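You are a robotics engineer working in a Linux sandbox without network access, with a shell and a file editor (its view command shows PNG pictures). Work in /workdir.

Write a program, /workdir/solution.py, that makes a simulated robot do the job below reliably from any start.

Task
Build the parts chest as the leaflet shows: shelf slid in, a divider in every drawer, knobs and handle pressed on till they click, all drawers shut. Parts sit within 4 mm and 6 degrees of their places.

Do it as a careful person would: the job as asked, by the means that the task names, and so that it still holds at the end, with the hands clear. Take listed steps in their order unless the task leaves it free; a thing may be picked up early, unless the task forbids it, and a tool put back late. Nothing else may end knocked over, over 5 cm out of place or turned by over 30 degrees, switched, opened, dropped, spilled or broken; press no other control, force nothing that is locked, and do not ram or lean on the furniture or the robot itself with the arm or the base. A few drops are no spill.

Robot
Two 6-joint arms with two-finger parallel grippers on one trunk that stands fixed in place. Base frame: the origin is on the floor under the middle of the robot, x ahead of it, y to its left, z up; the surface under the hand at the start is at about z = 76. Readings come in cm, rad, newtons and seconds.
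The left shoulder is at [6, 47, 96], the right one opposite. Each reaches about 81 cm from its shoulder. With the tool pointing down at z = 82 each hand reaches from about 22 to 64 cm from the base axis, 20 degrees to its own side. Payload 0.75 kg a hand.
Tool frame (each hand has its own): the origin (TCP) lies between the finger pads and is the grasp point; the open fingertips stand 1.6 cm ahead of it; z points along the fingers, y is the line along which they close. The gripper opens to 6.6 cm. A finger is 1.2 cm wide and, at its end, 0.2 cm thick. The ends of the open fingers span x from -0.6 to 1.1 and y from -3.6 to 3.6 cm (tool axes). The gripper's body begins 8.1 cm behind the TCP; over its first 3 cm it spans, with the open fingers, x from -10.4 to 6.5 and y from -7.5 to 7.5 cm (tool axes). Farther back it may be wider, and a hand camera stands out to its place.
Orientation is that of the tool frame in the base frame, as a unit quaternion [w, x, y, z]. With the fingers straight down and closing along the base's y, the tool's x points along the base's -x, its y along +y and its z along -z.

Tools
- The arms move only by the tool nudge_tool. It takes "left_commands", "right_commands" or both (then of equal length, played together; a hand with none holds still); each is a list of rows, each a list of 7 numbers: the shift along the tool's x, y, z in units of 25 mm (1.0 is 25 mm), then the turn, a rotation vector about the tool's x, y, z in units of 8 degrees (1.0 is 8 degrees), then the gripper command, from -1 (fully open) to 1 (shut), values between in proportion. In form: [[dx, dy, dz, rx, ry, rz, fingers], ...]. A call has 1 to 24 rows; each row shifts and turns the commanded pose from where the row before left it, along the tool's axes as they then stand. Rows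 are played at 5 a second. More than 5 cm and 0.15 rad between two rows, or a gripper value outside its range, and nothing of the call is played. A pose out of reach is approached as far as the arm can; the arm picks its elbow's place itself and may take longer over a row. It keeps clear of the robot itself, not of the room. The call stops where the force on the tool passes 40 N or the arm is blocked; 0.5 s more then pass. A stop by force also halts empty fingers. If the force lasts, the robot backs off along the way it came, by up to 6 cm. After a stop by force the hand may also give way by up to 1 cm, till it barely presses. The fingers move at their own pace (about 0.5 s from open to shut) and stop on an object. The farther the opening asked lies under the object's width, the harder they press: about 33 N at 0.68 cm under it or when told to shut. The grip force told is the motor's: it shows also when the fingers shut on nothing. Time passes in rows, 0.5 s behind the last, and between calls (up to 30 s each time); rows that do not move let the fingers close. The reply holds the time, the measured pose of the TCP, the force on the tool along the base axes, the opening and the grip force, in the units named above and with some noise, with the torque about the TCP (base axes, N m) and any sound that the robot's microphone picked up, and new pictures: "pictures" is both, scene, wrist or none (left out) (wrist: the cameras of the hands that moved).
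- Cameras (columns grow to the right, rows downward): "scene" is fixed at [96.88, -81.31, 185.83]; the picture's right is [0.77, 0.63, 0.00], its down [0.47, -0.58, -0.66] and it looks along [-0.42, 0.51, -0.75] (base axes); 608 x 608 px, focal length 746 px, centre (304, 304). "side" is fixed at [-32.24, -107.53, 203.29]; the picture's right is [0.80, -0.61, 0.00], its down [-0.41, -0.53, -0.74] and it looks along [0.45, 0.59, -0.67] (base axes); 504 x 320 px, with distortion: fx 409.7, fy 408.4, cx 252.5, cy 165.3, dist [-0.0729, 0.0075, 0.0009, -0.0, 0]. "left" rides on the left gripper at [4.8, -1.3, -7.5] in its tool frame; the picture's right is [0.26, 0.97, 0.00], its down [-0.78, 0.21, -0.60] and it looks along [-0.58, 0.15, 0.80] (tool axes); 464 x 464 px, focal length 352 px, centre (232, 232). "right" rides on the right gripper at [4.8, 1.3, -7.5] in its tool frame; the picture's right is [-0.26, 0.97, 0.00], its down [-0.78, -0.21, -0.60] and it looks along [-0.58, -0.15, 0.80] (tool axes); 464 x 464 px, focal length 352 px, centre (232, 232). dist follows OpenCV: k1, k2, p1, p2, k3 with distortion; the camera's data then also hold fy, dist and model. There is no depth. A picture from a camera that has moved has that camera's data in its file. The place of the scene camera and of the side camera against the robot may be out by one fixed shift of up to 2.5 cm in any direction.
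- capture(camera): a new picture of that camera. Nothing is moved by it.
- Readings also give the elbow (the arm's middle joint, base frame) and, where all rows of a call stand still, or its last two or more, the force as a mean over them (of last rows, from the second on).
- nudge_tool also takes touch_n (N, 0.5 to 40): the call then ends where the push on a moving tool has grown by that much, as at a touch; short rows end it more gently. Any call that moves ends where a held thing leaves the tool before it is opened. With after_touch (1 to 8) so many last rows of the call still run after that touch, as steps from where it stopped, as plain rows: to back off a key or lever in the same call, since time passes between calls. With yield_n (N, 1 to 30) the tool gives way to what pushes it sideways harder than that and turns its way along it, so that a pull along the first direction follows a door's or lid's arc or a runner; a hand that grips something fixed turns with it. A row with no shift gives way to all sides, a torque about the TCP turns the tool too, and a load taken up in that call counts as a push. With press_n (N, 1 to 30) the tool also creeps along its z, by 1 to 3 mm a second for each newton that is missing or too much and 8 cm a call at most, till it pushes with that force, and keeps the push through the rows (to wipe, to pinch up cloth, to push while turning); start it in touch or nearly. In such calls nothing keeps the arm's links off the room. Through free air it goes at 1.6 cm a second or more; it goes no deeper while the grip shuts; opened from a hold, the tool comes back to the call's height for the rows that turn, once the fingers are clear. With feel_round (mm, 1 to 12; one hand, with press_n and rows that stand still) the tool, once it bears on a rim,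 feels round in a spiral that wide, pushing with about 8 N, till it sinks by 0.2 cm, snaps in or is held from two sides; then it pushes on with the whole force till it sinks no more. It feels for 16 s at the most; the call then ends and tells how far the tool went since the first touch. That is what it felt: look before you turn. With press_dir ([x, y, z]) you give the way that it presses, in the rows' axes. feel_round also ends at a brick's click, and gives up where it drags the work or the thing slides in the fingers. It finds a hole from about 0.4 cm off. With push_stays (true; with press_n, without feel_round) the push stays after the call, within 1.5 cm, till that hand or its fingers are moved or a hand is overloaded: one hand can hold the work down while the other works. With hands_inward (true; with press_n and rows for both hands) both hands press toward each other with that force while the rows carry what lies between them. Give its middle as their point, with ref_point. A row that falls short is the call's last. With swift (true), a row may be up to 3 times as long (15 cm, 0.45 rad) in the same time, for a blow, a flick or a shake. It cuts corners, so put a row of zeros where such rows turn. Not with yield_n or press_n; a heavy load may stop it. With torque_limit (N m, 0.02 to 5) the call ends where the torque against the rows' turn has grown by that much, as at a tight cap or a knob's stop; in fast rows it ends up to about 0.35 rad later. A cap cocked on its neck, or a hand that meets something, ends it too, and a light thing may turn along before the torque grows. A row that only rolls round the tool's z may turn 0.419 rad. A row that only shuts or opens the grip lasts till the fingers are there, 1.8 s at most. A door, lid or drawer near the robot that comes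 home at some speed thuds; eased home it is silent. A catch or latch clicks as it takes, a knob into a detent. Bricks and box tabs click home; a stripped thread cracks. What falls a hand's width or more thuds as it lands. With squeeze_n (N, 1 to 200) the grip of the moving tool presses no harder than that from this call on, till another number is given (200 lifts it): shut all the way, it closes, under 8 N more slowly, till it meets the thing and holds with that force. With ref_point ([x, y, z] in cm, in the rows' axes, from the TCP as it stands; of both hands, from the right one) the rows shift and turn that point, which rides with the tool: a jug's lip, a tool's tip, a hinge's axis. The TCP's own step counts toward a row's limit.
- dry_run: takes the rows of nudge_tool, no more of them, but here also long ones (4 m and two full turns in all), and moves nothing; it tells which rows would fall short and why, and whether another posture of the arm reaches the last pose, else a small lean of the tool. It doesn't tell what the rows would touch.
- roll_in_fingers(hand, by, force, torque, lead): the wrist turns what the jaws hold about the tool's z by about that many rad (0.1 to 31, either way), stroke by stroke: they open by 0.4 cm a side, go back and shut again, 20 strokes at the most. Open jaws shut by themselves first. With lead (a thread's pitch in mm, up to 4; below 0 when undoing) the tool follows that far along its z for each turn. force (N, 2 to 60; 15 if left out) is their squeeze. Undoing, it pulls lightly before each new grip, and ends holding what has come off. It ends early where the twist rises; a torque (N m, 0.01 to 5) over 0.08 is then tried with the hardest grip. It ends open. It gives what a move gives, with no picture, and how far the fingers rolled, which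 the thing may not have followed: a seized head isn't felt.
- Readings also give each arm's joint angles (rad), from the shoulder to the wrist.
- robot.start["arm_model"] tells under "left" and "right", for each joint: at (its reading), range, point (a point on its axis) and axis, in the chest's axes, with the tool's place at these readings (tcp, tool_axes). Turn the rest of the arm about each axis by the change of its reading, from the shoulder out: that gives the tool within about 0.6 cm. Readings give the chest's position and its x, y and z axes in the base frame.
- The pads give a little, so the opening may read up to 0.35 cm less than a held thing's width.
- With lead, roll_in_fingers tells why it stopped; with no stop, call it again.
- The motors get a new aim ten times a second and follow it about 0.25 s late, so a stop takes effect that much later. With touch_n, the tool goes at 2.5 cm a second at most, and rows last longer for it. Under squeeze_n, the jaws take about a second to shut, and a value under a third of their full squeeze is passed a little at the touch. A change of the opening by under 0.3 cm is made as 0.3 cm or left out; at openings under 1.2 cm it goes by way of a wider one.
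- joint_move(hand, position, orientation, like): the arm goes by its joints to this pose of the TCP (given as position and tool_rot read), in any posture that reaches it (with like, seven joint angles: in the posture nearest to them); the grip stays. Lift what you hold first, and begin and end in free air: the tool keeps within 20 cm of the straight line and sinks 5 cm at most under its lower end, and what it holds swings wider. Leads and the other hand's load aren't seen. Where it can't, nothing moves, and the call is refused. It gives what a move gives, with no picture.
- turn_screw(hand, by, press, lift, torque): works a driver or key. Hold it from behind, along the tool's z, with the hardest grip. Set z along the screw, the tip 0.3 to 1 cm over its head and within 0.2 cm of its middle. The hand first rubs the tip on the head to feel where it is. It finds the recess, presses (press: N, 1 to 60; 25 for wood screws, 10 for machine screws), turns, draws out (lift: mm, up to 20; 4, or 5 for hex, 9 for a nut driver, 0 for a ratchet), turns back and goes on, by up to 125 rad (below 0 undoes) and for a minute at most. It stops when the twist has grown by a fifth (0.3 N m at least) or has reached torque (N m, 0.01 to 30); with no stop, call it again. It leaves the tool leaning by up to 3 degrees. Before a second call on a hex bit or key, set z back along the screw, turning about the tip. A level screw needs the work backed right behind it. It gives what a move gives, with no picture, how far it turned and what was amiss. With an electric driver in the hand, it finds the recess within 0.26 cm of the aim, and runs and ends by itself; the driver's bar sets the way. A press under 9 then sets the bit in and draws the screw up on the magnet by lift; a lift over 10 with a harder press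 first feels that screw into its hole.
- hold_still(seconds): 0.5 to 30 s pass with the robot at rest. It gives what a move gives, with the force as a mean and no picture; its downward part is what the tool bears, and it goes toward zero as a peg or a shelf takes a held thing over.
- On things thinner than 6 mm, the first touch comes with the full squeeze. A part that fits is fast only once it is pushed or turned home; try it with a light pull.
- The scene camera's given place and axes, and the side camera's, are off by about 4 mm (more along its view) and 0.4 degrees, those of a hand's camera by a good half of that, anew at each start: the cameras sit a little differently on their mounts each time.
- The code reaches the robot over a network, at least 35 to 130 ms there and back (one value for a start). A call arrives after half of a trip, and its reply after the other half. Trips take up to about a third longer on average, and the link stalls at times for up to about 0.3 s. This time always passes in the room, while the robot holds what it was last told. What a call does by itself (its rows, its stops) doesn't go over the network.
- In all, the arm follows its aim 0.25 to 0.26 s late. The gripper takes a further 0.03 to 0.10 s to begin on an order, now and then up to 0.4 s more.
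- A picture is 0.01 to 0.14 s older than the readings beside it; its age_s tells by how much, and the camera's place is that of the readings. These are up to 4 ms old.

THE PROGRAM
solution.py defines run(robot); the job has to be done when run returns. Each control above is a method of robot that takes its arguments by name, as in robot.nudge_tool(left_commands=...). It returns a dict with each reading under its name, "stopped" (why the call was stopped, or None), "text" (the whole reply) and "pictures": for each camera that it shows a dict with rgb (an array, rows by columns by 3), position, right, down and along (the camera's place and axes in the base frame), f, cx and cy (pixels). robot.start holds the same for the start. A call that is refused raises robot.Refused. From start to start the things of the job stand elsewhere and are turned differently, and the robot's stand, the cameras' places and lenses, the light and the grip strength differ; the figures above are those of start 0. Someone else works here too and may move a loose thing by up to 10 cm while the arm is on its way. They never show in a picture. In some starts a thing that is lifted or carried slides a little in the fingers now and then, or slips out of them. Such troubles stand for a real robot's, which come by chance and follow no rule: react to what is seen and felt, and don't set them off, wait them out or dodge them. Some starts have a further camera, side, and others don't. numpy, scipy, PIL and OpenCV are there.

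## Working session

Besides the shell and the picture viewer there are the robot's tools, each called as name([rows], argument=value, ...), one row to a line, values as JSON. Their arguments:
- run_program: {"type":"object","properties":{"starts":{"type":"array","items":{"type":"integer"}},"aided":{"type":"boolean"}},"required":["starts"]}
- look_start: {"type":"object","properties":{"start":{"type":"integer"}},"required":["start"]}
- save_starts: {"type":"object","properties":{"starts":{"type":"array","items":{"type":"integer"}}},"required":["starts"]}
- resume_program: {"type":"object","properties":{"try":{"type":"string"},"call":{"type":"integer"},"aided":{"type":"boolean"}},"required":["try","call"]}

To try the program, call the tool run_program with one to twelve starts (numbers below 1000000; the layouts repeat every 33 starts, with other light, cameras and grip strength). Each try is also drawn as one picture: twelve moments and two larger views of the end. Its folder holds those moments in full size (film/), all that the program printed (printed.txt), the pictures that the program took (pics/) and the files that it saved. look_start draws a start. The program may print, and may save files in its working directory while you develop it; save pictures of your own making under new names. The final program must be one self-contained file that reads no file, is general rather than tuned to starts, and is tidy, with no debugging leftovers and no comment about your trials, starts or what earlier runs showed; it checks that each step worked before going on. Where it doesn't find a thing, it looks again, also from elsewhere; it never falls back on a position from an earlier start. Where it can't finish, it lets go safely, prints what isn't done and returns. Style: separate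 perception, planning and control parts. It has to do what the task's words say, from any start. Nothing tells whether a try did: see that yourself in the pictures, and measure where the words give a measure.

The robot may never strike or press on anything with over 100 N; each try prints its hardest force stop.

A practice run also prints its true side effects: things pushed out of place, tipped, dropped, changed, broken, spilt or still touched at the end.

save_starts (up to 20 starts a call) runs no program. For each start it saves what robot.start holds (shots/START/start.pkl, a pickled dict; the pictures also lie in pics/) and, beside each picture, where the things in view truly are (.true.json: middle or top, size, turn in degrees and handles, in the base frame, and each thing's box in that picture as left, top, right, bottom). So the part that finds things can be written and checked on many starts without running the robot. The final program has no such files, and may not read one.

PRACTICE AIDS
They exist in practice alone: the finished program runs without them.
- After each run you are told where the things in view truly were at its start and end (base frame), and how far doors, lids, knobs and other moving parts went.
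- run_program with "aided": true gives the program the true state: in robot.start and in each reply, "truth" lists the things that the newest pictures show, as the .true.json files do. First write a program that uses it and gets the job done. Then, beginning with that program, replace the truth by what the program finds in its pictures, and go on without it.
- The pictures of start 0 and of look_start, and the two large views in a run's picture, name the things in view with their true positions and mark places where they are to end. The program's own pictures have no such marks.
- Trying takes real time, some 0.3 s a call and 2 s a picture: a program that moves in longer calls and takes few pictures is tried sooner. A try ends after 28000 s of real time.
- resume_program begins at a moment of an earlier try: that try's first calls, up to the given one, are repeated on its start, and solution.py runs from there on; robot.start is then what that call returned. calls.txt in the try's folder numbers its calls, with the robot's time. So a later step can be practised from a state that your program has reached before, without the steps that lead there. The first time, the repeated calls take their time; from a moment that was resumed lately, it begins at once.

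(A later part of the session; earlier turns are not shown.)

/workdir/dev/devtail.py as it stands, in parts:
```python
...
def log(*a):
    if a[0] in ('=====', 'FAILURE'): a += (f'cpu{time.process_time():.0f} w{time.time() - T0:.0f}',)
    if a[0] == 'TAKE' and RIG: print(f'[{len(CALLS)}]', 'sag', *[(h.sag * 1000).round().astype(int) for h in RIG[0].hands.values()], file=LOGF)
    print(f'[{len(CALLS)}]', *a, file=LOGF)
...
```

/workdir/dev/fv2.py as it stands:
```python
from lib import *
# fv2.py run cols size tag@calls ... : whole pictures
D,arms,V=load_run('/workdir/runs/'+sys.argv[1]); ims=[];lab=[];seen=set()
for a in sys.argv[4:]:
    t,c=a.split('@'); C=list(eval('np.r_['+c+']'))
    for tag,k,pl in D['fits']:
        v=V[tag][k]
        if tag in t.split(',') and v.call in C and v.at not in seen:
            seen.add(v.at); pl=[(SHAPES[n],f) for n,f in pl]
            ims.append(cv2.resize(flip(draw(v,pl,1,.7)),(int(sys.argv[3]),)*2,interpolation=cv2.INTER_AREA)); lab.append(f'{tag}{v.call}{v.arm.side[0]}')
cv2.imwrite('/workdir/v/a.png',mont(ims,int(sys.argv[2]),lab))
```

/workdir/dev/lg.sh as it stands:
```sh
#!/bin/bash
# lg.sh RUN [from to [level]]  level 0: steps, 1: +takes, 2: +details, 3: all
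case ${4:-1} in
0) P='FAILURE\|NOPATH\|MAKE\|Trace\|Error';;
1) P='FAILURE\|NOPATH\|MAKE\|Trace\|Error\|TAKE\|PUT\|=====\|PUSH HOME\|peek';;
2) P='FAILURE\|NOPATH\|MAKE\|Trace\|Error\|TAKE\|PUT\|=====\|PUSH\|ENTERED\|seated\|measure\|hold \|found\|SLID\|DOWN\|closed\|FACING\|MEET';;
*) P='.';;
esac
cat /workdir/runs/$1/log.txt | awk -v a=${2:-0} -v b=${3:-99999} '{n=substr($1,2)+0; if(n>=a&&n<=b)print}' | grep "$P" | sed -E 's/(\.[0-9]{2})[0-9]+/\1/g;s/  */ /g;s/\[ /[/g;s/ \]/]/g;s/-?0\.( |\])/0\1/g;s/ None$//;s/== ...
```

```bash
cd /workdir/dev; cat src/48*; grep -n "def vet" -A32 src/75*
```

```text
# ---------------------------------------------------------------------------
# Perception: measuring one thing in a picture from close by
# ---------------------------------------------------------------------------


def fit_standing(thing, view, others):
    """The frame of a thing that stands on the bench, or None if it is not near its known place."""
    tilts = tilting_ways(0.15, 1.5 * DEG) if thing.askew or thing.shape is SHELF else tilting_ways(0.08, 0.2 * DEG)
    ways = level_ways(0.3, (6 if thing.shape is KNOB else 3) * DEG) + tilts
    frame, support, count = fit_widely(thing.look, thing.frame, [view], ways, others)
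    if thing.shape is KNOB and support < 0.9:
        frame, support, count = refit_knob((frame, support, count), thing.frame, [view], ways, others)
    log("measure", thing.shape.name, desc(frame), dd(thing.frame, frame), round(support, 2), count)
    shot("m", view, thing.placed(frame))
    return frame if support > (0.45 if distance(frame, thing.frame) < 0.4 else 0.62) else None


def slid_frames(thing, frame, tool):
    """Where a thing may be that has slid far between the pads, or has also swivelled under its weight."""
    axis, pads = tool[:3, 1], apply(tool, Z * 0.8)
    down = unit(axis[2] * axis - Z)
    aside = [shifted(frame, side * 0.8 * cross(down, axis) + drop * down) for side in (-1, 1) for drop in (0, 0.9)]
    lower = [shifted(frame, drop * down) for drop in (0.7, 1.3, 1.9, 2.5)]
    droop = np.sign(cross(apply(frame, thing.shape.middle) - pads, -Z) @ axis) * 16 * DEG
    return aside + lower + [pose(pads, rotation(droop * axis)) @ shifted(low, -pads) for low in lower]


def stray_edges(shape, frame, view):
    """The share of a plain box's outline in a picture that is taken up by edges which are not its own."""
    corners = view.project(apply(frame, list(itertools.product(*zip(shape.low, shape.high)))))[0]
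    outline = cv2.convexHull(np.clip(corners, -9000, 9000).astype(np.int32))
    inside = cv2.fillConvexPoly(np.zeros_like(view.clear), outline, 1)
    points, spans = seen_pieces(shape, frame, view, Solids([(shape, frame)]))
    pieces = view.project(np.stack([points - spans / 2, points + spans / 2], 1))[0]
    cv2.polylines(inside, pieces.astype(np.int32), False, 0, 9)
    contrast = np.hypot(*np.gradient(view.tones[..., 0]))[inside & view.clear > 0]
    return float(ramp(contrast, 0.02, 0.05).sum() / (len(contrast) + 1))


def fit_held(thing, frame, view, others):
    """The frame of the thing between the fingers, which may have slid from a frame; None if it does not show."""
    ways = held_ways(thing.shape, view.tool, frame, 0.2, 3 * DEG)
    fits = [fit_widely(thing.look, frame, [view], ways, others)]
    if fits[0][1] < (0.88 if thing.shape is DRAWER else 0.68) and thing.shape is not HANDLE:
        far = [fit_edges(thing.look, start, [view], ways, others) for start in slid_frames(thing, frame, view.tool)]
        fits += [fit for fit in far if fit[1] > 0.68 and apply(fit[0], thing.underside)[:, 2].min() > TABLE_Z - 0.6]
    if thing.shape is DRAWER:
        fits = [(fitted, support - max(0.0, stray_edges(thing.look, fitted, view) - 0.1), count)
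                for fitted, support, count in fits]
    fitted, support, count = max(fits, key=lambda fit: fit[1] - 4 / (fit[2] + 1) + 0.05 * (fit is fits[0]))
    log("hold", thing.shape.name, dd(frame, fitted), round(support, 2), count, len(fits))
    shot("h", view, thing.placed(fitted))
    return fitted if support > 0.55 else None


def fit_seated(part, target, frame, way, view):
    """How far a part is short of its seat on a target at some frame, or None if it does not show there."""
    others = [(target.shape, frame)] + [entry for other in target.fitted if other is not part
                                        for entry in other.placed(frame @ other.frame) if entry[0].opaque]
    ways = [np.r_[frame[:3, :3] @ axis * (0.3 if axis @ way else 0.07), 0, 0, 0] for axis in np.eye(3)]
    ways.append(np.r_[0, 0, 0, Z * 0.7 * DEG])
    fitted, support, count = fit_widely(part.look, frame @ part.frame, [view], ways, others)
    log("seated", part.shape.name, dd(frame @ part.seat, fitted), round(support, 2), count, true_offset(None, part.shape, target, part.seat))
    shot("home", view, part.placed(fitted))
    shows = support > (0.78 if part.shape is HANDLE else 0.55) and count >= 8
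    return float((part.seat - inverse(frame) @ fitted)[:3, 3] @ way) if shows else None
96:    def vet(self, views, parts, targets):
97-        """Fails unless the part and the target show well; each has a support and a count for each view."""
98-        hand, other = self.hand, self.other
99-        best = max((support for support, count in parts if count >= 12), default=1.0)
100-        for view, part, target in zip(views, parts, targets):
101-            holder, (support, count) = (hand, part) if view.arm is hand.arm else (other, target)
102-            poor = support < 0.5 or holder is hand and best < LEAST_SUPPORTS[self.part.shape]
103-            if holder.held and poor and count >= 12:
104-                self.worker.measure_hold(holder, view)
105-                raise Failure(f"the {holder.held.shape.name} has slid in the fingers")
106-        if other.held is self.target:
107-            seen = all(support > 0.72 for view, (support, _) in zip(views, targets) if view.arm is hand.arm)
108-        else:
109-            seen = any(support > 0.55 and count >= 10 for support, count in targets)
110-        if not seen:
111-            raise Failure(f"the {self.target.shape.name} is not seen where it was")
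112-
113-    def move(self, *offsets, step=0.8):
114-        self.follow_target()
115-        self.hand.bear([self.goal(offset) for offset in offsets], step)
116-
117-    def steer(self, offset):
118-        """Moves the part to an offset from its seat, with its leading point exactly on the line."""
119-        self.follow_target()
120-        self.hand.steer(self.goal(offset), 0.06, 6, 0.8, apply(self.hand.hold, self.lead),
121-                        self.anchor[:3, :3] @ self.way, 0.6 * DEG)
122-        log("steer", self.offset() - offset)
123-
124-    def feel_depth(self, error):
125-        """Only one camera sees a knob, and judges its distance poorly: a pin that bears on the rim tells it better."""
126-        eye = apply(inverse(self.anchor) @ self.hand.tool, self.hand.arm.mount[:3, 3])
127-        ray = apply(self.seat, self.lead) + self.offset() - eye
128-        self.skew = self.skew + ray * np.clip(error, -0.15, 0.4) / (ray @ self.way)
```

```bash
cd /workdir/dev; W=110 ./lg.sh 035_start414 0 830 2 | grep -n "divider" | grep "seated\|=" | sed 's/ cpu.*//' | tail -14;  W=110 ./lg.sh 035_start414 0 830 2 | grep "DOWN\|ENTERED" | sed -n 2,9p; python3 fv2.py 035_start414 4 300 m,h,s@832,843,850
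```

```text
90:258 = fitting a divider
117:339 seated divider [-0.3 0.04 -0.24 0 0.01 -1.23] 0.84 17 [-0.03 -0.07 1.98]
118:339 = fitting a divider
144:422 seated divider [0.02 0.02 -0.09 0 0 -0.01] 0.87 20 [-0.03 -0.08 0.08]
145:422 = fitting a divider
171:495 seated divider [-0.03 0.01 -0.01 0 0 -0.03] 0.96 20 [0.06 -0.03 0.08]
172:495 = fitting a divider
206:586 seated divider [0.04 0.01 -0.02 0 0 0.31] 0.92 20 [0.02 -0.17 0.08]
207:586 = fitting a divider
233:659 seated divider [-0.01 0.01 0.17 0 -0.01 0.66] 0.98 20 [-0.08 0.02 0.08]
234:659 = fitting a divider
268:745 seated divider [0.01 0.01 0.03 0 0 -0.28] 0.93 20 [-0.08 0.01 0.08]
335 ENTERED 1.09 of 1.3 [-0.01 -0.06]
336 DOWN [-0.27 -0.77 1.83]
418 ENTERED 0.99 of 1.3 [0.01 0.07]
419 DOWN [-0.05 0.01 -0.06]
491 ENTERED 1.35 of 1.3 [-0.04 0.05]
492 DOWN [-0.1 0.03 0.02]
582 ENTERED 1.15 of 1.3 [0.05 -0.02]
583 DOWN [0.11 -0.02 0.19]
```

View /workdir/v/a.png

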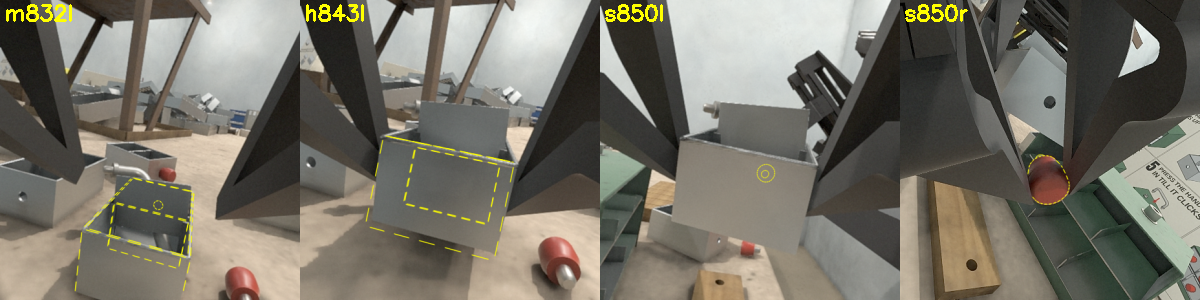

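```bash
cd /workdir/dev; W=120 ./lg.sh 035_start414 305 340 3 | grep -v "confirm\|sag\|trust" | sed 's/ cpu.*//' | tail -28; python3 fv2.py 035_start414 4 300 s,home@325:340; sed -n '129,200p' src/75*; grep -h -A2 "PUSH HOME divider" /workdir/runs/0{2[5-9],3}*/log.txt | grep "seated" | awk '{print $(NF-5),$(NF-4),$(NF-3),$(NF-2),$(NF-1),$NF}' | tail -12 | tr '\n' ';'
```

```text
318 sighting divider right [0.03 -0.04 0.01 0.63 -0.38 0.74] 0.94 17
318 sighting drawer right [-0.01 0.06 0.01 -1.4 -0.31 0.08] 0.91 45
318 SIGHT divider lead [-0.17 -0.19 5.28] rot [1.09 0.22 -0.81] ERR [-0.01 0.04 -0.1]
318 FACING [2.8 5.7]
319 sighting divider left [-0.11 -0.05 -0.06 -1.53 0.15 0] 0.96 28
319 sighting drawer left [0 -0.01 0 -0.04 0.02 -0.02] 0.92 67
319 sighting divider right [-0.04 -0.17 -0.01 -1.28 0.58 -0.06] 0.94 19
319 sighting drawer right [0 -0.05 0 -0.72 -0.08 0.26] 0.93 45
319 SIGHT divider lead [-0.19 -0.23 5.25] rot [0.22 0.72 -1.38] ERR [-0.02 0.02 -0.13]
325 steer [-0.01 -0.06 0.02]
326 sighting divider left [-0.04 0.03 -0.02 0.14 0.3 -0.05] 1.0 28
326 sighting drawer left [-0.01 0.01 0.01 -0.02 0 -0.16] 0.94 54
326 sighting divider right [-0.02 -0.29 -0.26 -0.1 0.04 1.11] 0.94 17
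326 sighting drawer right [0 0.01 0.03 -0.25 0 0.2] 0.9 48
326 SIGHT divider lead [-0.01 -0.04 4.35] rot [0.24 -0.04 -0.19] ERR [0.02 0.02 -0.13]
333 steer [-0.11 0.05 0.02]
335 sighting divider left [-0.02 -0.16 0.07 -2.45 0.21 0.09] 0.9 26
335 sighting drawer left [-0.02 -0.35 0.01 0.02 -0.04 -0.78] 0.96 49
335 sighting divider right [0.01 -0.12 0 0.55 0.03 0.94] 0.9 19
335 sighting drawer right [-0.03 -0.33 -0.03 -0.16 0.09 -0.15] 0.89 46
335 SIGHT divider lead [-0.01 -0.06 2.39] rot [-1.65 -0.17 0.42] ERR [0.07 -0.02 -0.09]
335 ENTERED 1.09 of 1.3 [-0.01 -0.06]
336 DOWN [-0.27 -0.77 1.83]
339 measure drawer [46.07 -7.25 76.05 149.42 0.48] [-0.13 -0.38 0.08 -0.27 -0.08 -0.61] 0.91 56
339 seated divider [-0.3 0.04 -0.24 0 0.01 -1.23] 0.84 17 [-0.03 -0.07 1.98]
339 = fitting a divider
339 plan drawer 19.3 15.2 15.2 True 86
339 TAKE drawer left [2.6 0 1.4] 180 42 0.0 [46.07 -7.25 75.97 149.42 0.2]
        log("skew", self.skew)

    def attempts(self, mouth, entry, play):
        """Takes the leading point into the mouth, which lies that far before the seat, time after time.

        entry lists the points of its way in, told from the mouth; it is lined up at the first. Pauses whenever
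        the leading point is seen well past the mouth and the tips are off their way by less than play.
        """
        sideways = np.array([axis for axis in np.eye(3) if axis @ self.way == 0])
        entry, door = np.array(entry, float), -mouth * self.way

        def astray():
            return np.linalg.norm((self.tip_offsets() - entry[-1] - (line - door) / 2) @ sideways.T, axis=1).max()

        def entered():
            self.sight(0.25)
            depth = (self.offset() - door) @ self.way
            log("ENTERED", round(depth, 2), "of", entry[-1] @ self.way, ((self.tip_offsets() - entry[-1]) @ sideways.T).ravel())
            return depth > 0.5 * entry[-1] @ self.way and astray() < play

        for dither in DITHER:
            line = door + 0.4 * play * (dither @ sideways)
            for back, spread in ((0.5, 0.25), (0, 0.1)):
                self.sight(spread)
                self.steer(line + entry[0] - back * self.way)
            self.move(*line + entry[1:], step=0.4)
            inside = entered()
            if not inside and self.part.shape is HANDLE and astray() < play:
                self.hand.feel_round(self.anchor[:3, :3] @ self.way)
                inside = entered()
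            if inside:
                yield
            elif self.part.shape is KNOB:
                self.feel_depth(RIM_DEPTH - (self.offset() - door) @ self.way)
            self.hand.move(self.goal(self.offset() - self.way * ((self.offset() - door) @ self.way + 1.2)), 0.8)
        raise Failure(f"the {self.part.shape.name} does not go in")

    def enter(self, mouth, entry, play):
        next(self.attempts(mouth, entry, play))

    def press(self, forces, twist=0.0):
        hands = [self.hand] + [self.other] * (self.other.held is self.target)
        point = apply(self.hand.tool @ self.hand.hold, self.lead)
        return self.worker.press(hands, self.anchor[:3, :3] @ self.way, point, forces, twist)

    def leave(self, short, *retreat):
        """Lets go of the part, which is that much short of its seat, and draws the hand back by way of some offsets."""
        hand = self.hand
        self.worker.world.fit(self.part, self.target, self.seat, -short * self.way)
        stops = [hand.arm.within_reach(shifted(hand.tool, offset)) for offset in retreat]
        hand.refuge = stops[-1]
        hand.release()
        for stop in stops:
            hand.move(stop)
-0.38] 0.92 24 [0.01 0.06 0.08];0.41] 0.94 24 [0.01 0.07 0.08];0.47] 0.9 22 [0.01 0.07 0.08];0.01] 0.86 24 [-0.03 -0.08 0.08];0.15] 0.94 24 [0.01 0.06 0.08];-0.24] 0.81 24 [-0.08 -0.01 0.08];0.01] 0.85 20 [-0.08 0.01 0.08];0.91 20 [ 0.01 -0.06 0.08];0.09] 0.96 24 [0.01 0.05 0.08];0.88 22 [ 0.06 -0.04 0.08];0.07] 0.79 24 [0.01 0.06 0.08];-0.06] 0.8 20 [0.01 0.06 0.08];
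```

View /workdir/v/a.png

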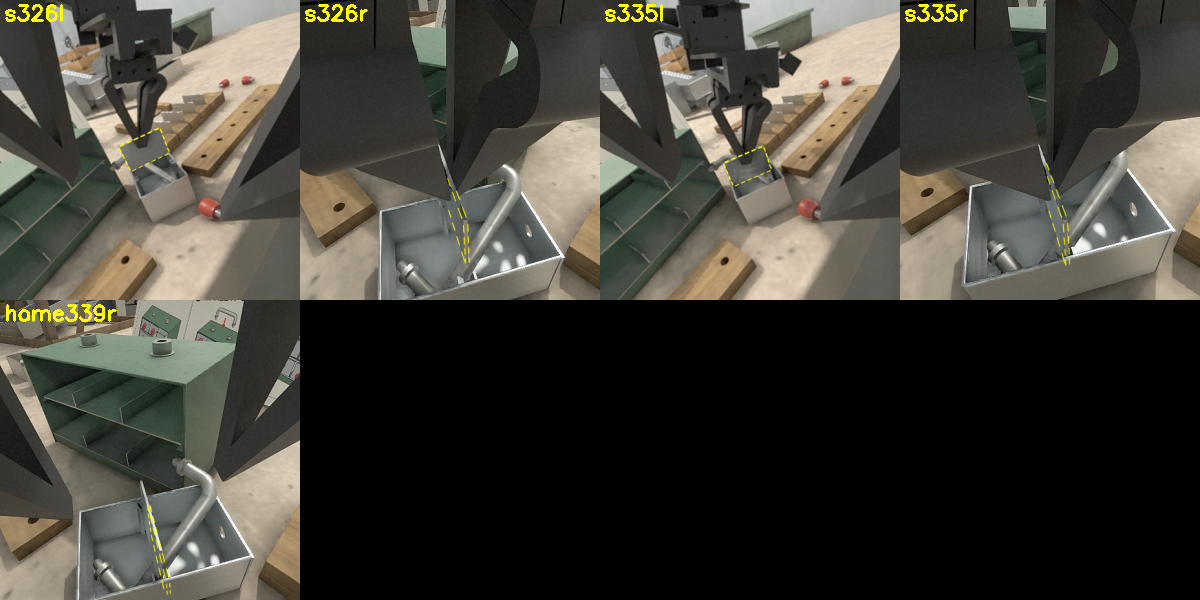

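```bash
cd /workdir/dev; cat src/56*; sed -n 1,75p src/50*; W=120 ./lg.sh 035_start414 106 121 1
```

```text
# ---------------------------------------------------------------------------
# Planning: the hands' paths. A path is three lists of legs of tool poses: rising, crossing and landing.
# ---------------------------------------------------------------------------

HAND_MARGINS, LOAD_MARGINS = (1.4, 0.6), (2.0, 1.4, 0.6)
CARRY_HEIGHTS = np.array([2.0, 3.2, 4.4, 5.5, 7.0, 9.0, 11.0, 13.0, 16.0, 20.0])
# The margins that a level carry may keep from things, each with its cost in centimetres of height
CARRY_MARGINS = {1.8: 0.0, 1.1: 2.2, 0.6: 6.0}
# The things that are carried level, and by how much each may come to hang lower
DROOPS = {CASE: 2.4, SHELF: 0.9, DRAWER: 0.9}


def straight(start, end, step=3.5):
    whole = difference(start, end)
    count = int(max(np.linalg.norm(whole[:3]) / step, np.linalg.norm(whole[3:]) / 0.13)) + 1
    return np.array([nudged(start, whole * (index + 1) / count) for index in range(count)])


def sweeps(arm, start, end):
    """Ways between two poses that turn about the vertical, the short and the long way round."""
    turn = end[:3, :3] @ start[:3, :3].T
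    short = flat_state(pose(axes=turn))[2]
    tilt = rotation_vector(rot_z(-short) @ turn)
    for angle in (short, short - math.copysign(2 * math.pi, short)):
        count = int(max(distance(start, end) / 3.5, (abs(angle) + np.linalg.norm(tilt)) / 0.13)) + 1
        tools = [pose(start[:3, 3] + share * (end - start)[:3, 3],
                      rot_z(share * angle) @ rotation(share * tilt) @ start[:3, :3])
                 for share in np.arange(1, count) / count]
        yield np.array([arm.within_reach(tool, 59.8) for tool in tools] + [end])


def swing(arm, start, end):
    """The way between two poses on which all joints turn evenly."""
    first, last = arm.solve(start), arm.solve(end)
    if np.isnan([first, last]).any():
        return end[None]
    count = int(np.sum(np.abs(last - first) * (14, 14, 10, 5, 7, 5))) + 1
    return np.array([arm.forward(first + (last - first) * (index + 1) / count) for index in range(count)])


def halved(start, tools):
    """The poses of a way from a start together with those halfway between them."""
    return np.vstack([tools, (np.vstack([start[None], tools[:-1]]) + tools) / 2])


def body_balls(arm, tool, opening):
    """Centres and radii of balls that cover a hand and, if its arm is given, the forearm."""
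    fingers = finger_points(round(opening, 1))
    centres = [apply(tool, BALLS), apply(tool, fingers)]
    radii = [np.full(len(BALLS), BALL_RADIUS), np.zeros(len(fingers))]
    if arm is not None:
        elbow, wrist = arm.chain(arm.solve(tool))[2][2:4]
        centres.append(np.linspace(wrist, elbow, 8))
        radii.append(np.full(8, 4.5))
    return np.vstack(centres), np.concatenate(radii)


def gap_between(first, second):
    (centres_a, radii_a), (centres_b, radii_b) = first, second
    return float(np.nanmin(np.linalg.norm(centres_a[:, None] - centres_b, axis=2) - radii_a[:, None] - radii_b))


def open_paths(arm, relief, start, goal, openings, thing, hold):
    """Paths that rise, cross straight over the things between and land; the roomy and short ones come first."""
    load = thing and apply(hold, thing.underside)
    log("OPEN PATH", thing.shape.name) if thing and thing.shape in (CASE, SHELF, DRAWER) else None
    brink = min(relief.edge + 3, start[0, 3], goal[0, 3]) - 1 if thing else 0

    def clear(tools, margin, widths=openings):
        free = np.all([relief.clears_hand(tools, width, margin, margin) for width in widths], axis=0)
        if thing:
            free &= relief.clears(tools, load, margin, min(margin, 0.3 + margin / 3))
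            free &= tools[:, 0, 3] > brink * (margin > 1)
        return free

    def stops(end, margin, width):
        """The end and the poses above it that are in free air and in a clear line with it.

        A start that seems to touch something is left straight upward.
        """
        hemmed = end is start and not clear(end[None], 0.0, [width])[0]
        inward, middle = (unit((aim - end[:3, 3]) * (1, 1, 0)) for aim in (arm.shoulder, 30 * X))
        poses = [arm.within_reach(shifted(end, Z * rise + back)) for rise in (1.5, 3, 5, 8, 12, 17, 24)
                 for back in (0, 5 * inward, 13 * inward, 7 * middle)]
        lines = [straight(end, stop, 1.0) for stop in itertools.compress(poses, clear(np.array(poses), margin))]
        lines = [line for line in lines if clear(line[1:], 0.0, [width]).all()
                 or hemmed and np.allclose(line[-1, :2, 3], end[:2, 3], atol=0.3)]
        return [end] * bool(clear(end[None], margin)[0]) + [line[-1] for line in lines if arm.glides(line)]

    def length(pair):
        corners = (start, *pair, goal)
        aslant = sum(np.linalg.norm((stop - end)[:2, 3]) for stop, end in zip(pair, (start, goal)))
        return aslant + sum(1.5 * math.sqrt(gone) + gone for gone in map(distance, corners, corners[1:]))

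    for margin in LOAD_MARGINS if thing else HAND_MARGINS:
        pairs = itertools.product(stops(start, margin, openings[0]), stops(goal, margin, openings[-1]))
        for up, over in sorted(pairs, key=length):
            swings = [] if thing and thing.shape is DRAWER else [swing(arm, up, over)]
            for middle in itertools.chain(sweeps(arm, up, over), swings):
                if clear(halved(up, middle), margin).all() and arm.glides(np.vstack([up[None], middle])):
                    yield ([straight(start, up)] * (up is not start), [middle],
                           [straight(over, goal)] * (over is not goal))


def lattice_route(joints, tight, source, target):
    """The best chain of cells through a lattice of joint angles that are NaN where it is barred; or None."""
    cells = np.arange(joints[..., 0].size).reshape(joints.shape[:3])
    links = []
    for step in list(itertools.product((-1, 0, 1), repeat=3))[:13]:
        near = np.abs(joints - np.roll(joints, step, (0, 1, 2))).max(-1) < 0.5
        lengths = np.where(tight | np.roll(tight, step, (0, 1, 2)), 1 + np.dot(step, step), np.linalg.norm(step))
        links.append((lengths[near], cells[near], np.roll(cells, step, (0, 1, 2))[near]))
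    lengths, firsts, seconds = map(np.concatenate, zip(*links))
    graph = sparse.csr_matrix((lengths, (firsts, seconds)), (cells.size, cells.size))
    onward = csgraph.dijkstra(graph, directed=False, indices=cells[target], return_predecessors=True)[1]
    chain = [cells[source]]
    while onward[chain[-1]] >= 0:
        chain.append(onward[chain[-1]])
    return chain if chain[-1] == cells[target] else None


class Carry:
    """Paths on which a thing is held level and as low as can be, going round things rather than over them.

    A state is the thing's x, y and yaw.
    """

    def __init__(self, arm, relief, opening, thing, hold):
        self.arm, self.relief, self.opening, self.thing, self.grasp = arm, relief, opening, thing, inverse(hold)

    def needed(self, states, margin):
        """The height that keeps a margin from the things in each state."""
        frames, droop = flat_poses(states.reshape(-1, 3)), DROOPS[self.thing.shape]
        heights = np.maximum(self.relief.rise(frames, self.thing.underside, margin, floor=0.8, droop=droop),
                             self.relief.hand_rise(frames @ self.grasp, self.opening, margin, 0.6))
        return heights.reshape(states.shape[:-1])

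    def raised(self, states, height):
        """The tool's poses at a height, or as high as the arm gets, and their heights."""
        tools = flat_poses(states) @ self.grasp
        heights = np.minimum(height, self.arm.headroom(tools))
        return shifted(tools, heights[..., None] * Z), heights

    def lattice(self, first, last):
        """A lattice of states, well on the bench, and the cells in it that stand for two states."""
        brink = self.relief.edge + self.thing.shape.high[:2].min() + 1.5
        low, high = np.minimum(first, last) - (2, 16, 0), np.maximum(first, last) + (2, 16, 0)
        axes = (np.arange(min(brink - 2, low[0]), max(68, high[0] + 2), 2.0), np.arange(low[1], high[1], 2.0),
                np.arange(-180, 180, 15) * DEG)
        states = np.stack(np.meshgrid(*axes, indexing="ij"), -1)
        ends = [tuple(np.abs(axis - value).argmin() for axis, value in zip(axes, end)) for end in (first, last)]
        states[ends[0]], states[ends[1]] = first, last
        near_ends = np.min([np.linalg.norm(states[..., :2] - end[:2], axis=-1) for end in (first, last)], axis=0) < 4.5
        allowed = (states[..., 0] > brink - 0.1) | near_ends
        allowed[0] = allowed[:, 0] = False
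        return states, allowed, *ends

    def profile(self, route, margin, ends):
        """Heights along a route that only rise and then only fall, from and to at least those of its ends."""
        needs = np.pad(self.needed(route, margin), 1)
        needs = np.max([needs[:-2], needs[1:-1], needs[2:]], axis=0)
        levels = CARRY_HEIGHTS[np.searchsorted(CARRY_HEIGHTS[:-1], needs)]
        levels[[0, -1]] = np.maximum(levels[[0, -1]], ends)
        return np.minimum(np.maximum.accumulate(levels), np.maximum.accumulate(levels[::-1])[::-1])

    def legs(self, route, margin):
        """A route of states and heights in as few straight legs as stay clear, or None if it cuts a corner."""
        legs = []
        while len(route) > 1:
            for skip, room in [(skip, margin) for skip in range(len(route) - 1, 0, -1)] + [(1, margin * 0.6)]:
                change = route[skip] - route[0]
                count = int(max(np.linalg.norm(change[[0, 1, 3]]) / 3.2, abs(change[2]) / 0.13)) + 1
                line = np.linspace(route[0], route[skip], 2 * count + 1)
                tools, heights = self.raised(line[:, :3], line[:, 3])
                if np.all(self.needed(line[:, :3], room) <= heights) and self.arm.glides(tools[::2]):
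                    break
            else:
                return None
            legs.append(tools[2::2])
            route = route[skip:]
        return legs

    def paths(self, start, goal):
        frames = [tool @ inverse(self.grasp) for tool in (start, goal)]
        ends = np.array([flat_state(frame) for frame in frames])
        states, allowed, source, target = self.lattice(*ends)
        needs = functools.lru_cache(lambda margin: self.needed(states, margin))
        weight = 4 if self.thing.shape is CASE else 1
        for margin, height in sorted(itertools.product(CARRY_MARGINS, CARRY_HEIGHTS),
                                     key=lambda pair: CARRY_MARGINS[pair[0]] + weight * pair[1]):
            if np.any(self.needed(ends, margin) > self.raised(ends, height)[1]):
                continue
            tools, heights = self.raised(states, height)
            joints = self.arm.solve(tools)
            strained = (self.arm.room(joints) < 0.03) | (joints[..., 4] < 0.12)
            joints[~allowed | (needs(margin) > heights) | strained] = np.nan
            chain = lattice_route(joints, needs(max(CARRY_MARGINS)) > heights, source, target)
            if chain:
                route = np.vstack([ends[0], states.reshape(-1, 3)[chain[1:-1]], ends[1]])
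                route[:, 2] = np.unwrap(route[:, 2])
                levels = self.profile(route, margin, [frame[2, 3] - TABLE_Z for frame in frames])
                up, over = self.raised(ends, levels[[0, -1]])[0]
                path = [straight(start, up)], self.legs(np.c_[route, levels], margin), [straight(over, goal)]
                if path[1] and self.arm.glides(np.vstack(sum(path, []))):
                    yield path


def plan_path(arm, relief, other, start, goal, openings, thing=None, hold=None):
    """A path from start to goal that keeps off the balls of the other arm.

    The fingers go from the first opening to the second on the crossing. hold is the frame of the thing in the hand.
    """
    def gap(tools):
        return min(gap_between(body_balls(arm, tool, max(openings)), other) for tool in tools)

    paths = open_paths(arm, relief, start, goal, openings, thing, hold)
    if thing and thing.shape in DROOPS and min((tool @ hold)[2, 2] for tool in (start, goal)) > 0.8:
        paths = itertools.chain(Carry(arm, relief, openings[0], thing, hold).paths(start, goal), paths)
    least_gap = min(3.0, gap([start, goal]) - 0.5)
    for path in paths:
        if gap(np.vstack(sum(path, []))) > least_gap:
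            return path
    raise NoWay(f"no clear path for the {arm.side} hand")
# ---------------------------------------------------------------------------
# Planning: what is in the way
# ---------------------------------------------------------------------------


class Relief:
    """The height of all that stands on the bench, on a grid. A standing handle topples easily and gets more room."""

    CELL, CORNER, SIZE = 0.2, np.array([26.0, -80.0]), (310, 780)

    def __init__(self, world, *without):
        self.edge, self.things = world.edge, [thing for thing in world.things if thing not in without]
        self.heights = np.maximum(self.patches(world.clutter, 60, 15), self.patches(world.blind, 2 * KNOB_RADIUS, 3))
        slabs = []
        for shape, frame in world.placed(*without):
            boxes = zip(shape.centres, shape.halves)
            if shape is LEAFLET:
                boxes = [((4, 0, z), (4, 21, 1)) for z in range(1, 31, 2)]
            elif shape is DRAWER:
                boxes = [(shape.middle, shape.high - shape.middle)]
            elif shape is HANDLE and frame[2, 2] > 0.5:
                boxes = [(shape.middle, shape.high - shape.middle + (1.0, 1.0, 0.3))]
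            for centre, half in boxes:
                corners = apply(frame, centre + half * np.array(list(itertools.product((-1, 1), repeat=3))))
                slabs.append((corners[:, 2].max() - TABLE_Z, corners[:, :2]))
        standing = np.zeros_like(self.heights)
        for height, outline in sorted(slabs, key=lambda slab: slab[0]):
            cells = np.round((outline - self.CORNER) / self.CELL * 16).astype(np.int32)
            cv2.fillConvexPoly(standing, cv2.convexHull(cells), float(height), shift=4)
        self.heights = np.maximum(self.heights, standing)
        self.widened = {}

    def patches(self, places, height, size):
        heights = np.zeros(self.SIZE[::-1], np.float32)
        heights[tuple(self.cells(places)[::-1])] = height
        return cv2.dilate(heights, np.ones((size, size), np.uint8))

    def cells(self, points):
        return [np.clip((points[..., axis] - self.CORNER[axis]) / self.CELL + 0.5, 0, self.SIZE[axis] - 1)
                .astype(np.int32) for axis in (0, 1)]

    def under(self, points, reach):
        """The greatest height within a level distance of each point."""
        radius = round(reach / self.CELL)
        if radius not in self.widened:
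            disc = cv2.getStructuringElement(cv2.MORPH_ELLIPSE, (2 * radius + 1,) * 2)
            self.widened[radius] = cv2.dilate(self.heights, disc)
        columns, rows = self.cells(points)
        return self.widened[radius][rows, columns]

    def rise(self, frames, points, margin, radius=0.0, floor=0.0, droop=0.0):
        """How far each frame has to be raised for balls round these of its points to keep a margin from the things.

        Above things they keep droop more; from the bare bench they need only keep the distance floor.
        """
        points = apply_each(frames, points)
        heights = self.under(points, margin + radius)
        needed = np.where(heights > 0, heights + margin + droop, floor)
        return TABLE_Z + radius + np.max(needed - points[..., 2], axis=1)

    def hand_rise(self, tools, opening, margin, floor=0.0):
        return np.maximum(self.rise(tools, finger_points(round(opening, 1)), margin, floor=floor),
                          self.rise(tools, BALLS, 0.3 + margin, BALL_RADIUS, 0.5))

    def clears(self, frames, points, margin, floor=0.0):
        return self.rise(frames, points, margin, floor=floor) <= 0

    def clears_hand(self, tools, opening, margin, floor=0.0):
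        return self.hand_rise(tools, opening, margin, floor) <= 0

    def crowding(self, tools, opening):
        """A cost for the hand's nearness to things, infinite where it would touch them."""
        costs = np.where(self.clears_hand(tools, opening, 0.0), 4.0, np.inf)
        for margin, cost in ((0.4, 1.2), (1.0, 0.0)):
            fits = np.flatnonzero(costs < np.inf)
106 MAKE WAY handle
106 TAKE handle left [1.75 -4. 0.26] 180 -25.0 0.0 [40.73 8.54 76.62 151.05 93.5]
118 PUT handle [53.55 49.45 76.62 90 93.5]
121 FAILURE stopped in row 5 (left hand): the held thing left the tool; the commanded pose is now the measured one fit_s
```

```bash
cd /workdir/dev; grep -n "^def \|^class " src/55*; sed -n '/^def plan_put/,/^def plan_room/p' src/55* | head -120; grep -c "" /dev/null; python3 - <<'E'
import glob,re,numpy as np
out=[]
for f in sorted(glob.glob('/workdir/runs/0[23][0-9]_start*/log.txt')):
    if int(f.split('/')[-2][:3])<28: continue
    last={}
    for l in open(f):
        m=re.search(r'(TAKE|PUT) (handle|knob).*\[\s*(\S+)\s+(\S+)\s+(\S+)\s+(\S+)\s+(\S+?)\s*\]$',l.strip())
        if m:
            p=np.array([float(m[3]),float(m[4])])
            if m[1]=='TAKE': last[m[2]]=p
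            elif m[2] in last: out.append((m[2],*last[m[2]].round(),*p.round()))
for k in ('handle','knob'):
    L=np.array([o[1:] for o in out if o[0]==k]); print(k,len(L),'to y>15:',(L[:,3]>15).sum(),'median dist',np.median(np.linalg.norm(L[:,:2]-L[:,2:],axis=1)).round())
E
```

```text
9:class NoWay(Failure):
13:def movable(thing):
17:def hovering(tools, height=HOVER, up=Z):
22:def clearing_height(thing, grip):
27:def pose_costs(arm, relief, tools, opening):
37:def putting_costs(arm, relief, tools, opening):
46:def grip_costs(arm, relief, frames, grips):
52:def way_costs(ways, relief, frames):
58:def readiness(ways, relief, frames):
62:def away_from(places, reach):
69:def before_case(case, points):
75:def ways_out(world, thing):
85:def stances(thing):
93:def free_spots(world, relief, thing, postures, step=2.0):
113:def fragility(worth, relief, frames):
123:def case_touches(cases, points, margins):
129:def passed_over(case, spots, things):
137:def crossing_costs(case, spots, things):
144:def wrist_turns(arm, start, ends):
149:def plan_move(arms, world, thing, worth):
200:def taking_cost(arms, world, thing):
205:def reaching_points(arms, relief, thing, most=12):
214:def in_the_way(cases, reaches, margin):
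222:def plan_room(arms, world, thing, others, plan):
246:def plan_clearing(arms, world, case, spot):
257:def setting_down(frames, hold, opening):
264:def plan_put(arm, world, thing, hold, opening, worth):
def plan_put(arm, world, thing, hold, opening, worth):
    """The best spot at which a hand can put down what it holds."""
    relief = Relief(world, thing)
    spots, costs = free_spots(world, relief, thing, stances(thing))
    putting = pose_costs(arm, relief, setting_down(spots, hold, opening), opening)
    costs += putting + 3 * MOVE_PRICE * (putting > 7) + MOVE_PRICE * thing.askew * (spots[:, 2, 2] < UPRIGHT)
    good = np.flatnonzero(costs < np.inf)
    if not len(good):
        raise NoWay(f"no room to put down the {thing.shape.name}")
    if worth:
        costs[good] += np.minimum(worth(relief, spots[good]), 3 * MOVE_PRICE)
    return spots[costs.argmin()]
0
handle 74 to y>15: 13 median dist 17.0
knob 212 to y>15: 2 median dist 12.0
```

```bash
cd /workdir/dev; sed -n '93,198p' src/55*
```

```text
def free_spots(world, relief, thing, postures, step=2.0):
    """Frames at which a thing can rest in some stances on the bare bench; tight, far or hindering ones cost more."""
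    places = np.stack(np.meshgrid(np.arange(world.edge + 3, 68, step), np.arange(-62, 62, step)), -1).reshape(-1, 2)
    places = np.c_[places, np.zeros(len(places))]
    places = places[relief.under(places, 1.0) == 0]
    frames = np.vstack([shifted(np.tile(flat_pose(0, 0, yaw * DEG) @ stance, (len(places), 1, 1)), places)
                        for stance in postures for yaw in range(0, 360, 15 if thing.shape is CASE else 30)])
    points = apply_each(frames, thing.underside)
    free = (points[..., 0].min(1) > world.edge + 1.0) & (relief.under(points, 0.8).max(1) == 0)
    frames, points = frames[free], points[free]
    costs = (2.5 * (relief.under(points, 2.0).max(1) > 0) + 1.0 * (points[..., 0].min(1) < world.edge + 3)
             + np.linalg.norm(frames[:, :3, 3] - thing.frame[:3, 3], axis=1) * (1 + 2 * len(world.shunned)) / 12)
    for frame in world.shunned:
        costs += 2 * MOVE_PRICE * (np.linalg.norm(frames[:, :2, 3] - frame[:2, 3], axis=1) < 5)
    for case in world.all(CASE):
        if case is not thing:
            costs += 4.0 * before_case(case.frame, points).any(1)
    return frames, costs


def fragility(worth, relief, frames):
    """How much dearer it is to go on from each frame of finite worth if the thing comes to stand a little off it."""
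    costs = []
    for x, y, yaw in ((0, 0, 0), (1, 1, 1), (1, -1, -1), (-1, 1, -1), (-1, -1, 1)):
        off = shifted(frames, (0.3 * x, 0.3 * y, 0))
        off[:, :3, :3] = rot_z(1.5 * yaw * DEG) @ frames[:, :3, :3]
        costs.append(worth(relief, off))
    return np.max(costs, axis=0) - costs[0]


def case_touches(cases, points, margins):
    """Which frames of the case come within their margins of some of the points."""
    local = (points - cases[:, None, :3, 3]) @ cases[:, :3, :3]
    return np.all(np.abs(local) < CASE.high + np.reshape(margins, (-1, 1)), axis=2).any(1)


def passed_over(case, spots, things):
    """Which of the things the case would pass over on its straight way to a spot: a row for each spot."""
    twists = [difference(case.frame, spot) for spot in spots]
    frames = np.array([nudged(case.frame, share * twist) for twist in twists for share in np.arange(1, 12) / 12])
    return np.stack([case_touches(frames, apply(thing.frame, thing.underside), 0.9).reshape(len(spots), -1).any(1)
                     for thing in things], 1)


def crossing_costs(case, spots, things):
    """The case has little to hold it by, so it is kept low: parts are cleared from its way, and the rest shunned."""
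    passed = passed_over(case, spots, things)
    fixed = passed[:, [not movable(thing) for thing in things]].sum(1)
    return np.where(fixed < 2, MOVE_PRICE * (passed.sum(1) + 1.5 * fixed), np.inf)


def wrist_turns(arm, start, ends):
    """A cost for each of the ends at which the hand only gets from a start by turning the long way round."""
    return 2 * MOVE_PRICE * ramp(np.nan_to_num(np.abs(arm.solve(ends)[:, 5] - arm.solve(start)[5])), 2.8, 4.5)


def plan_move(arms, world, thing, worth):
    """The first move (arm, grip, spot) of the cheapest route to a good place, or None to leave the thing be.

    worth gives the cost of going on from each of an array of frames, among the things of a relief.
    """
    relief = Relief(world, thing)
    unlucky = MOVE_PRICE * max(0, thing.setbacks - 2)
    staying = worth(relief, thing.frame[None])[0] + unlucky
    if staying < MOVE_PRICE:
        return None
    holds = [(arm, grip) for arm in arms for grip in grips_for(thing)]
    taking = np.array([grip_costs(arm, relief, thing.frame[None], [grip])[0, 0] for arm, grip in holds])
    spots, spot_costs = free_spots(world, relief, thing, stances(thing)[:1 + thing.askew])
    near = np.linalg.norm(spots[:, :2, 3] - thing.frame[:2, 3], axis=1) < 4
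    to_go = direct = worth(relief, spots) + spot_costs + MOVE_PRICE + unlucky * near

    def costs_at(chosen, wanted):
        table = np.full((len(spots), len(holds)), np.inf)
        for index in np.flatnonzero(wanted):
            arm, grip = holds[index]
            table[chosen, index] = putting_costs(arm, relief, spots[chosen] @ grip.pose, grip.opening) + grip.price(arm)
        return table

    totals = taking + costs_at(to_go < np.inf, taking < np.inf) + to_go[:, None]
    if min(staying, np.min(totals, initial=np.inf)) > 2.5 * MOVE_PRICE and taking.min() < np.inf:
        costs = costs_at(slice(None), (taking < np.inf) | [grip.cost < 3 or thing.askew for _, grip in holds])
        for _ in range(3):
            onward = np.min(costs + to_go[:, None], axis=0, initial=np.inf)
            to_go = np.minimum(to_go, np.min(costs + onward, axis=1) + spot_costs + MOVE_PRICE)
        totals = taking + costs + to_go[:, None]
    least = np.min(totals, axis=1, initial=np.inf)
    if np.any(least < staying):
        final = to_go[least.argmin()] == direct[least.argmin()]
        rivals = np.flatnonzero((to_go == direct) & (least < staying) if final else least < least.min() + MOVE_PRICE)
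        rivals = rivals[np.argsort(least[rivals])[:400 if thing.shape is CASE else 150]]
        spots, totals = spots[rivals], totals[rivals]
        if final:
            most = np.inf if thing.shape is CASE else 3 * MOVE_PRICE
            totals += np.minimum(fragility(worth, relief, spots), most)[:, None]
        if thing.shape is CASE:
            totals += crossing_costs(thing, spots, relief.things)[:, None]
            totals += np.stack([wrist_turns(arm, thing.frame @ grip.pose, spots @ grip.pose) for arm, grip in holds], 1)
        spot, hold = np.unravel_index(totals.argmin(), totals.shape)
        log("plan", thing.shape.name, round(staying, 1), round(least.min(), 1), round(totals.min(), 1), final, len(rivals))
        if totals[spot, hold] < staying:
            return (*holds[hold], spots[spot])
    if staying == np.inf:
        raise NoWay(f"no way to bring the {thing.shape.name} where it is needed")
    return None
```

```bash
cd /workdir/dev; python3 - <<'E'
import glob,re,numpy as np
out=[]
for f in sorted(glob.glob('/workdir/runs/0[23][0-9]_start*/log.txt')):
    if int(f.split('/')[-2][:3])<25: continue
    d=None
    for l in open(f):
        V=[np.array(x.split(),float) for x in re.findall(r'\[([-\d. ]+)\]',l)[1:]] if ('DOWN' in l or 'seated divider' in l) else None
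        if ' DOWN ' in l: d=V[0]
        elif 'seated divider' in l and d is not None and len(V)>1:
            out.append((f.split('/')[-2],l.split()[0],d[2],V[0][2],V[1][2])); d=None
A=np.array([o[2:] for o in out]); print(len(A),np.percentile(A,[0,1,50,99,100],axis=0).round(2).T)
for o in out:
    if o[2]>.4 or o[3]>.25 or o[4]>.25: print(o)
E
grep -n "MOVE_PRICE =\|MOVE_PRICE," src/55* | head -2
```

```text
456 [[-0.11 -0.05  0.17  0.66  1.83]
 [-0.96 -0.81  0.02  0.52  0.73]
 [ 0.08  0.08  0.08  0.08  1.98]]
('025_start102', '[934]', np.float64(1.21), np.float64(-0.68), np.float64(0.08))
('025_start105', '[454]', np.float64(0.52), np.float64(0.01), np.float64(0.08))
('025_start105', '[623]', np.float64(0.48), np.float64(0.13), np.float64(0.08))
('025_start109', '[525]', np.float64(0.22), np.float64(0.59), np.float64(0.08))
('025_start112', '[483]', np.float64(0.49), np.float64(-0.28), np.float64(0.08))
('025_start122', '[270]', np.float64(0.51), np.float64(-0.14), np.float64(0.08))
('025_start122', '[410]', np.float64(0.21), np.float64(0.52), np.float64(0.08))
('025_start122', '[564]', np.float64(0.19), np.float64(0.62), np.float64(0.08))
('027_start137', '[141]', np.float64(0.55), np.float64(-0.61), np.float64(0.08))
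('027_start137', '[503]', np.float64(0.51), np.float64(-0.11), np.float64(0.08))
('027_start139', '[218]', np.float64(0.42), np.float64(0.15), np.float64(0.08))
('027_start139', '[426]', np.float64(0.48), np.float64(-0.05), np.float64(0.08))
('027_start148', '[267]', np.float64(0.17), np.float64(0.35), np.float64(0.08))
('027_start153', '[213]', np.float64(0.18), np.float64(0.52), np.float64(0.08))
('027_start153', '[467]', np.float64(0.16), np.float64(0.27), np.float64(0.08))
('027_start153', '[554]', np.float64(0.3), np.float64(0.38), np.float64(0.08))
('027_start156', '[147]', np.float64(0.59), np.float64(-0.05), np.float64(0.08))
('028_start157', '[346]', np.float64(0.7), np.float64(0.16), np.float64(0.08))
('028_start157', '[700]', np.float64(0.43), np.float64(0.22), np.float64(0.08))
('028_start158', '[540]', np.float64(0.5), np.float64(-0.73), np.float64(0.08))
('028_start159', '[148]', np.float64(0.45), np.float64(0.0), np.float64(0.08))
('028_start160', '[367]', np.float64(0.18), np.float64(0.28), np.float64(0.08))
('028_start160', '[523]', np.float64(0.42), np.float64(0.07), np.float64(0.08))
('028_start160', '[681]', np.float64(0.42), np.float64(-0.02), np.float64(0.08))
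('028_start161', '[418]', np.float64(0.15), np.float64(0.62), np.float64(0.08))
('028_start166', '[168]', np.float64(0.46), np.float64(0.12), np.float64(0.08))
('028_start166', '[262]', np.float64(0.52), np.float64(-0.14), np.float64(0.08))
('028_start166', '[412]', np.float64(0.49), np.float64(0.16), np.float64(0.08))
('028_start166', '[582]', np.float64(0.44), np.float64(0.07), np.float64(0.08))
('028_start170', '[142]', np.float64(0.48), np.float64(-0.07), np.float64(0.08))
('028_start170', '[219]', np.float64(0.54), np.float64(-0.23), np.float64(0.08))
('028_start170', '[293]', np.float64(0.35), np.float64(0.26), np.float64(0.08))
('028_start170', '[373]', np.float64(0.62), np.float64(-0.08), np.float64(0.08))
('028_start186', '[234]', np.float64(0.24), np.float64(0.3), np.float64(0.08))
('028_start186', '[327]', np.float64(0.09), np.float64(0.44), np.float64(0.08))
('028_start186', '[564]', np.float64(0.19), np.float64(0.41), np.float64(0.08))
('029_start200', '[291]', np.float64(0.73), np.float64(-0.1), np.float64(0.08))
('029_start203', '[251]', np.float64(0.1), np.float64(0.33), np.float64(0.08))
('029_start204', '[254]', np.float64(0.45), np.float64(0.02), np.float64(0.08))
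('029_start205', '[205]', np.float64(0.62), np.float64(-0.05), np.float64(0.08))
('029_start225', '[309]', np.float64(0.49), np.float64(0.16), np.float64(0.08))
('029_start225', '[379]', np.float64(0.55), np.float64(-0.03), np.float64(0.08))
('032_start275', '[221]', np.float64(0.44), np.float64(0.02), np.float64(0.08))
('032_start275', '[297]', np.float64(0.61), np.float64(0.03), np.float64(0.08))
('032_start276', '[160]', np.float64(0.42), np.float64(0.22), np.float64(0.08))
('032_start279', '[147]', np.float64(0.2), np.float64(0.46), np.float64(0.08))
('032_start281', '[576]', np.float64(0.49), np.float64(0.21), np.float64(0.08))
('032_start284', '[443]', np.float64(0.44), np.float64(0.06), np.float64(0.08))
('032_start284', '[516]', np.float64(0.45), np.float64(-0.01), np.float64(0.08))
('032_start287', '[228]', np.float64(0.28), np.float64(0.28), np.float64(0.08))
('032_start287', '[551]', np.float64(0.41), np.float64(-0.08), np.float64(0.08))
('033_start318', '[563]', np.float64(0.54), np.float64(-0.8), np.float64(0.08))
('033_start321', '[151]', np.float64(0.63), np.float64(-0.06), np.float64(0.08))
('033_start322', '[591]', np.float64(0.44), np.float64(0.02), np.float64(0.08))
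('033_start325', '[886]', np.float64(0.58), np.float64(0.19), np.float64(0.08))
('033_start325', '[961]', np.float64(0.71), np.float64(0.01), np.float64(0.08))
('033_start325', '[1033]', np.float64(0.46), np.float64(-0.02), np.float64(0.08))
('033_start326', '[163]', np.float64(0.53), np.float64(0.04), np.float64(0.08))
('033_start327', '[833]', np.float64(0.22), np.float64(0.73), np.float64(0.08))
('033_start329', '[464]', np.float64(0.52), np.float64(-0.06), np.float64(0.08))
('035_start413', '[345]', np.float64(0.53), np.float64(-0.17), np.float64(0.08))
('035_start413', '[468]', np.float64(0.61), np.float64(0.37), np.float64(0.08))
('035_start413', '[546]', np.float64(0.53), np.float64(0.19), np.float64(0.08))
('035_start413', '[759]', np.float64(0.41), np.float64(-0.22), np.float64(0.08))
('035_start414', '[339]', np.float64(1.83), np.float64(-0.24), np.float64(1.98))
('035_start416', '[302]', np.float64(0.58), np.float64(0.02), np.float64(0.08))
('035_start417', '[815]', np.float64(0.48), np.float64(0.13), np.float64(0.08))
('035_start421', '[441]', np.float64(0.46), np.float64(0.2), np.float64(0.08))
('035_start423', '[470]', np.float64(0.43), np.float64(-0.09), np.float64(0.08))
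('035_start423', '[551]', np.float64(0.48), np.float64(0.04), np.float64(0.08))
6:MOVE_PRICE = 8.0
```

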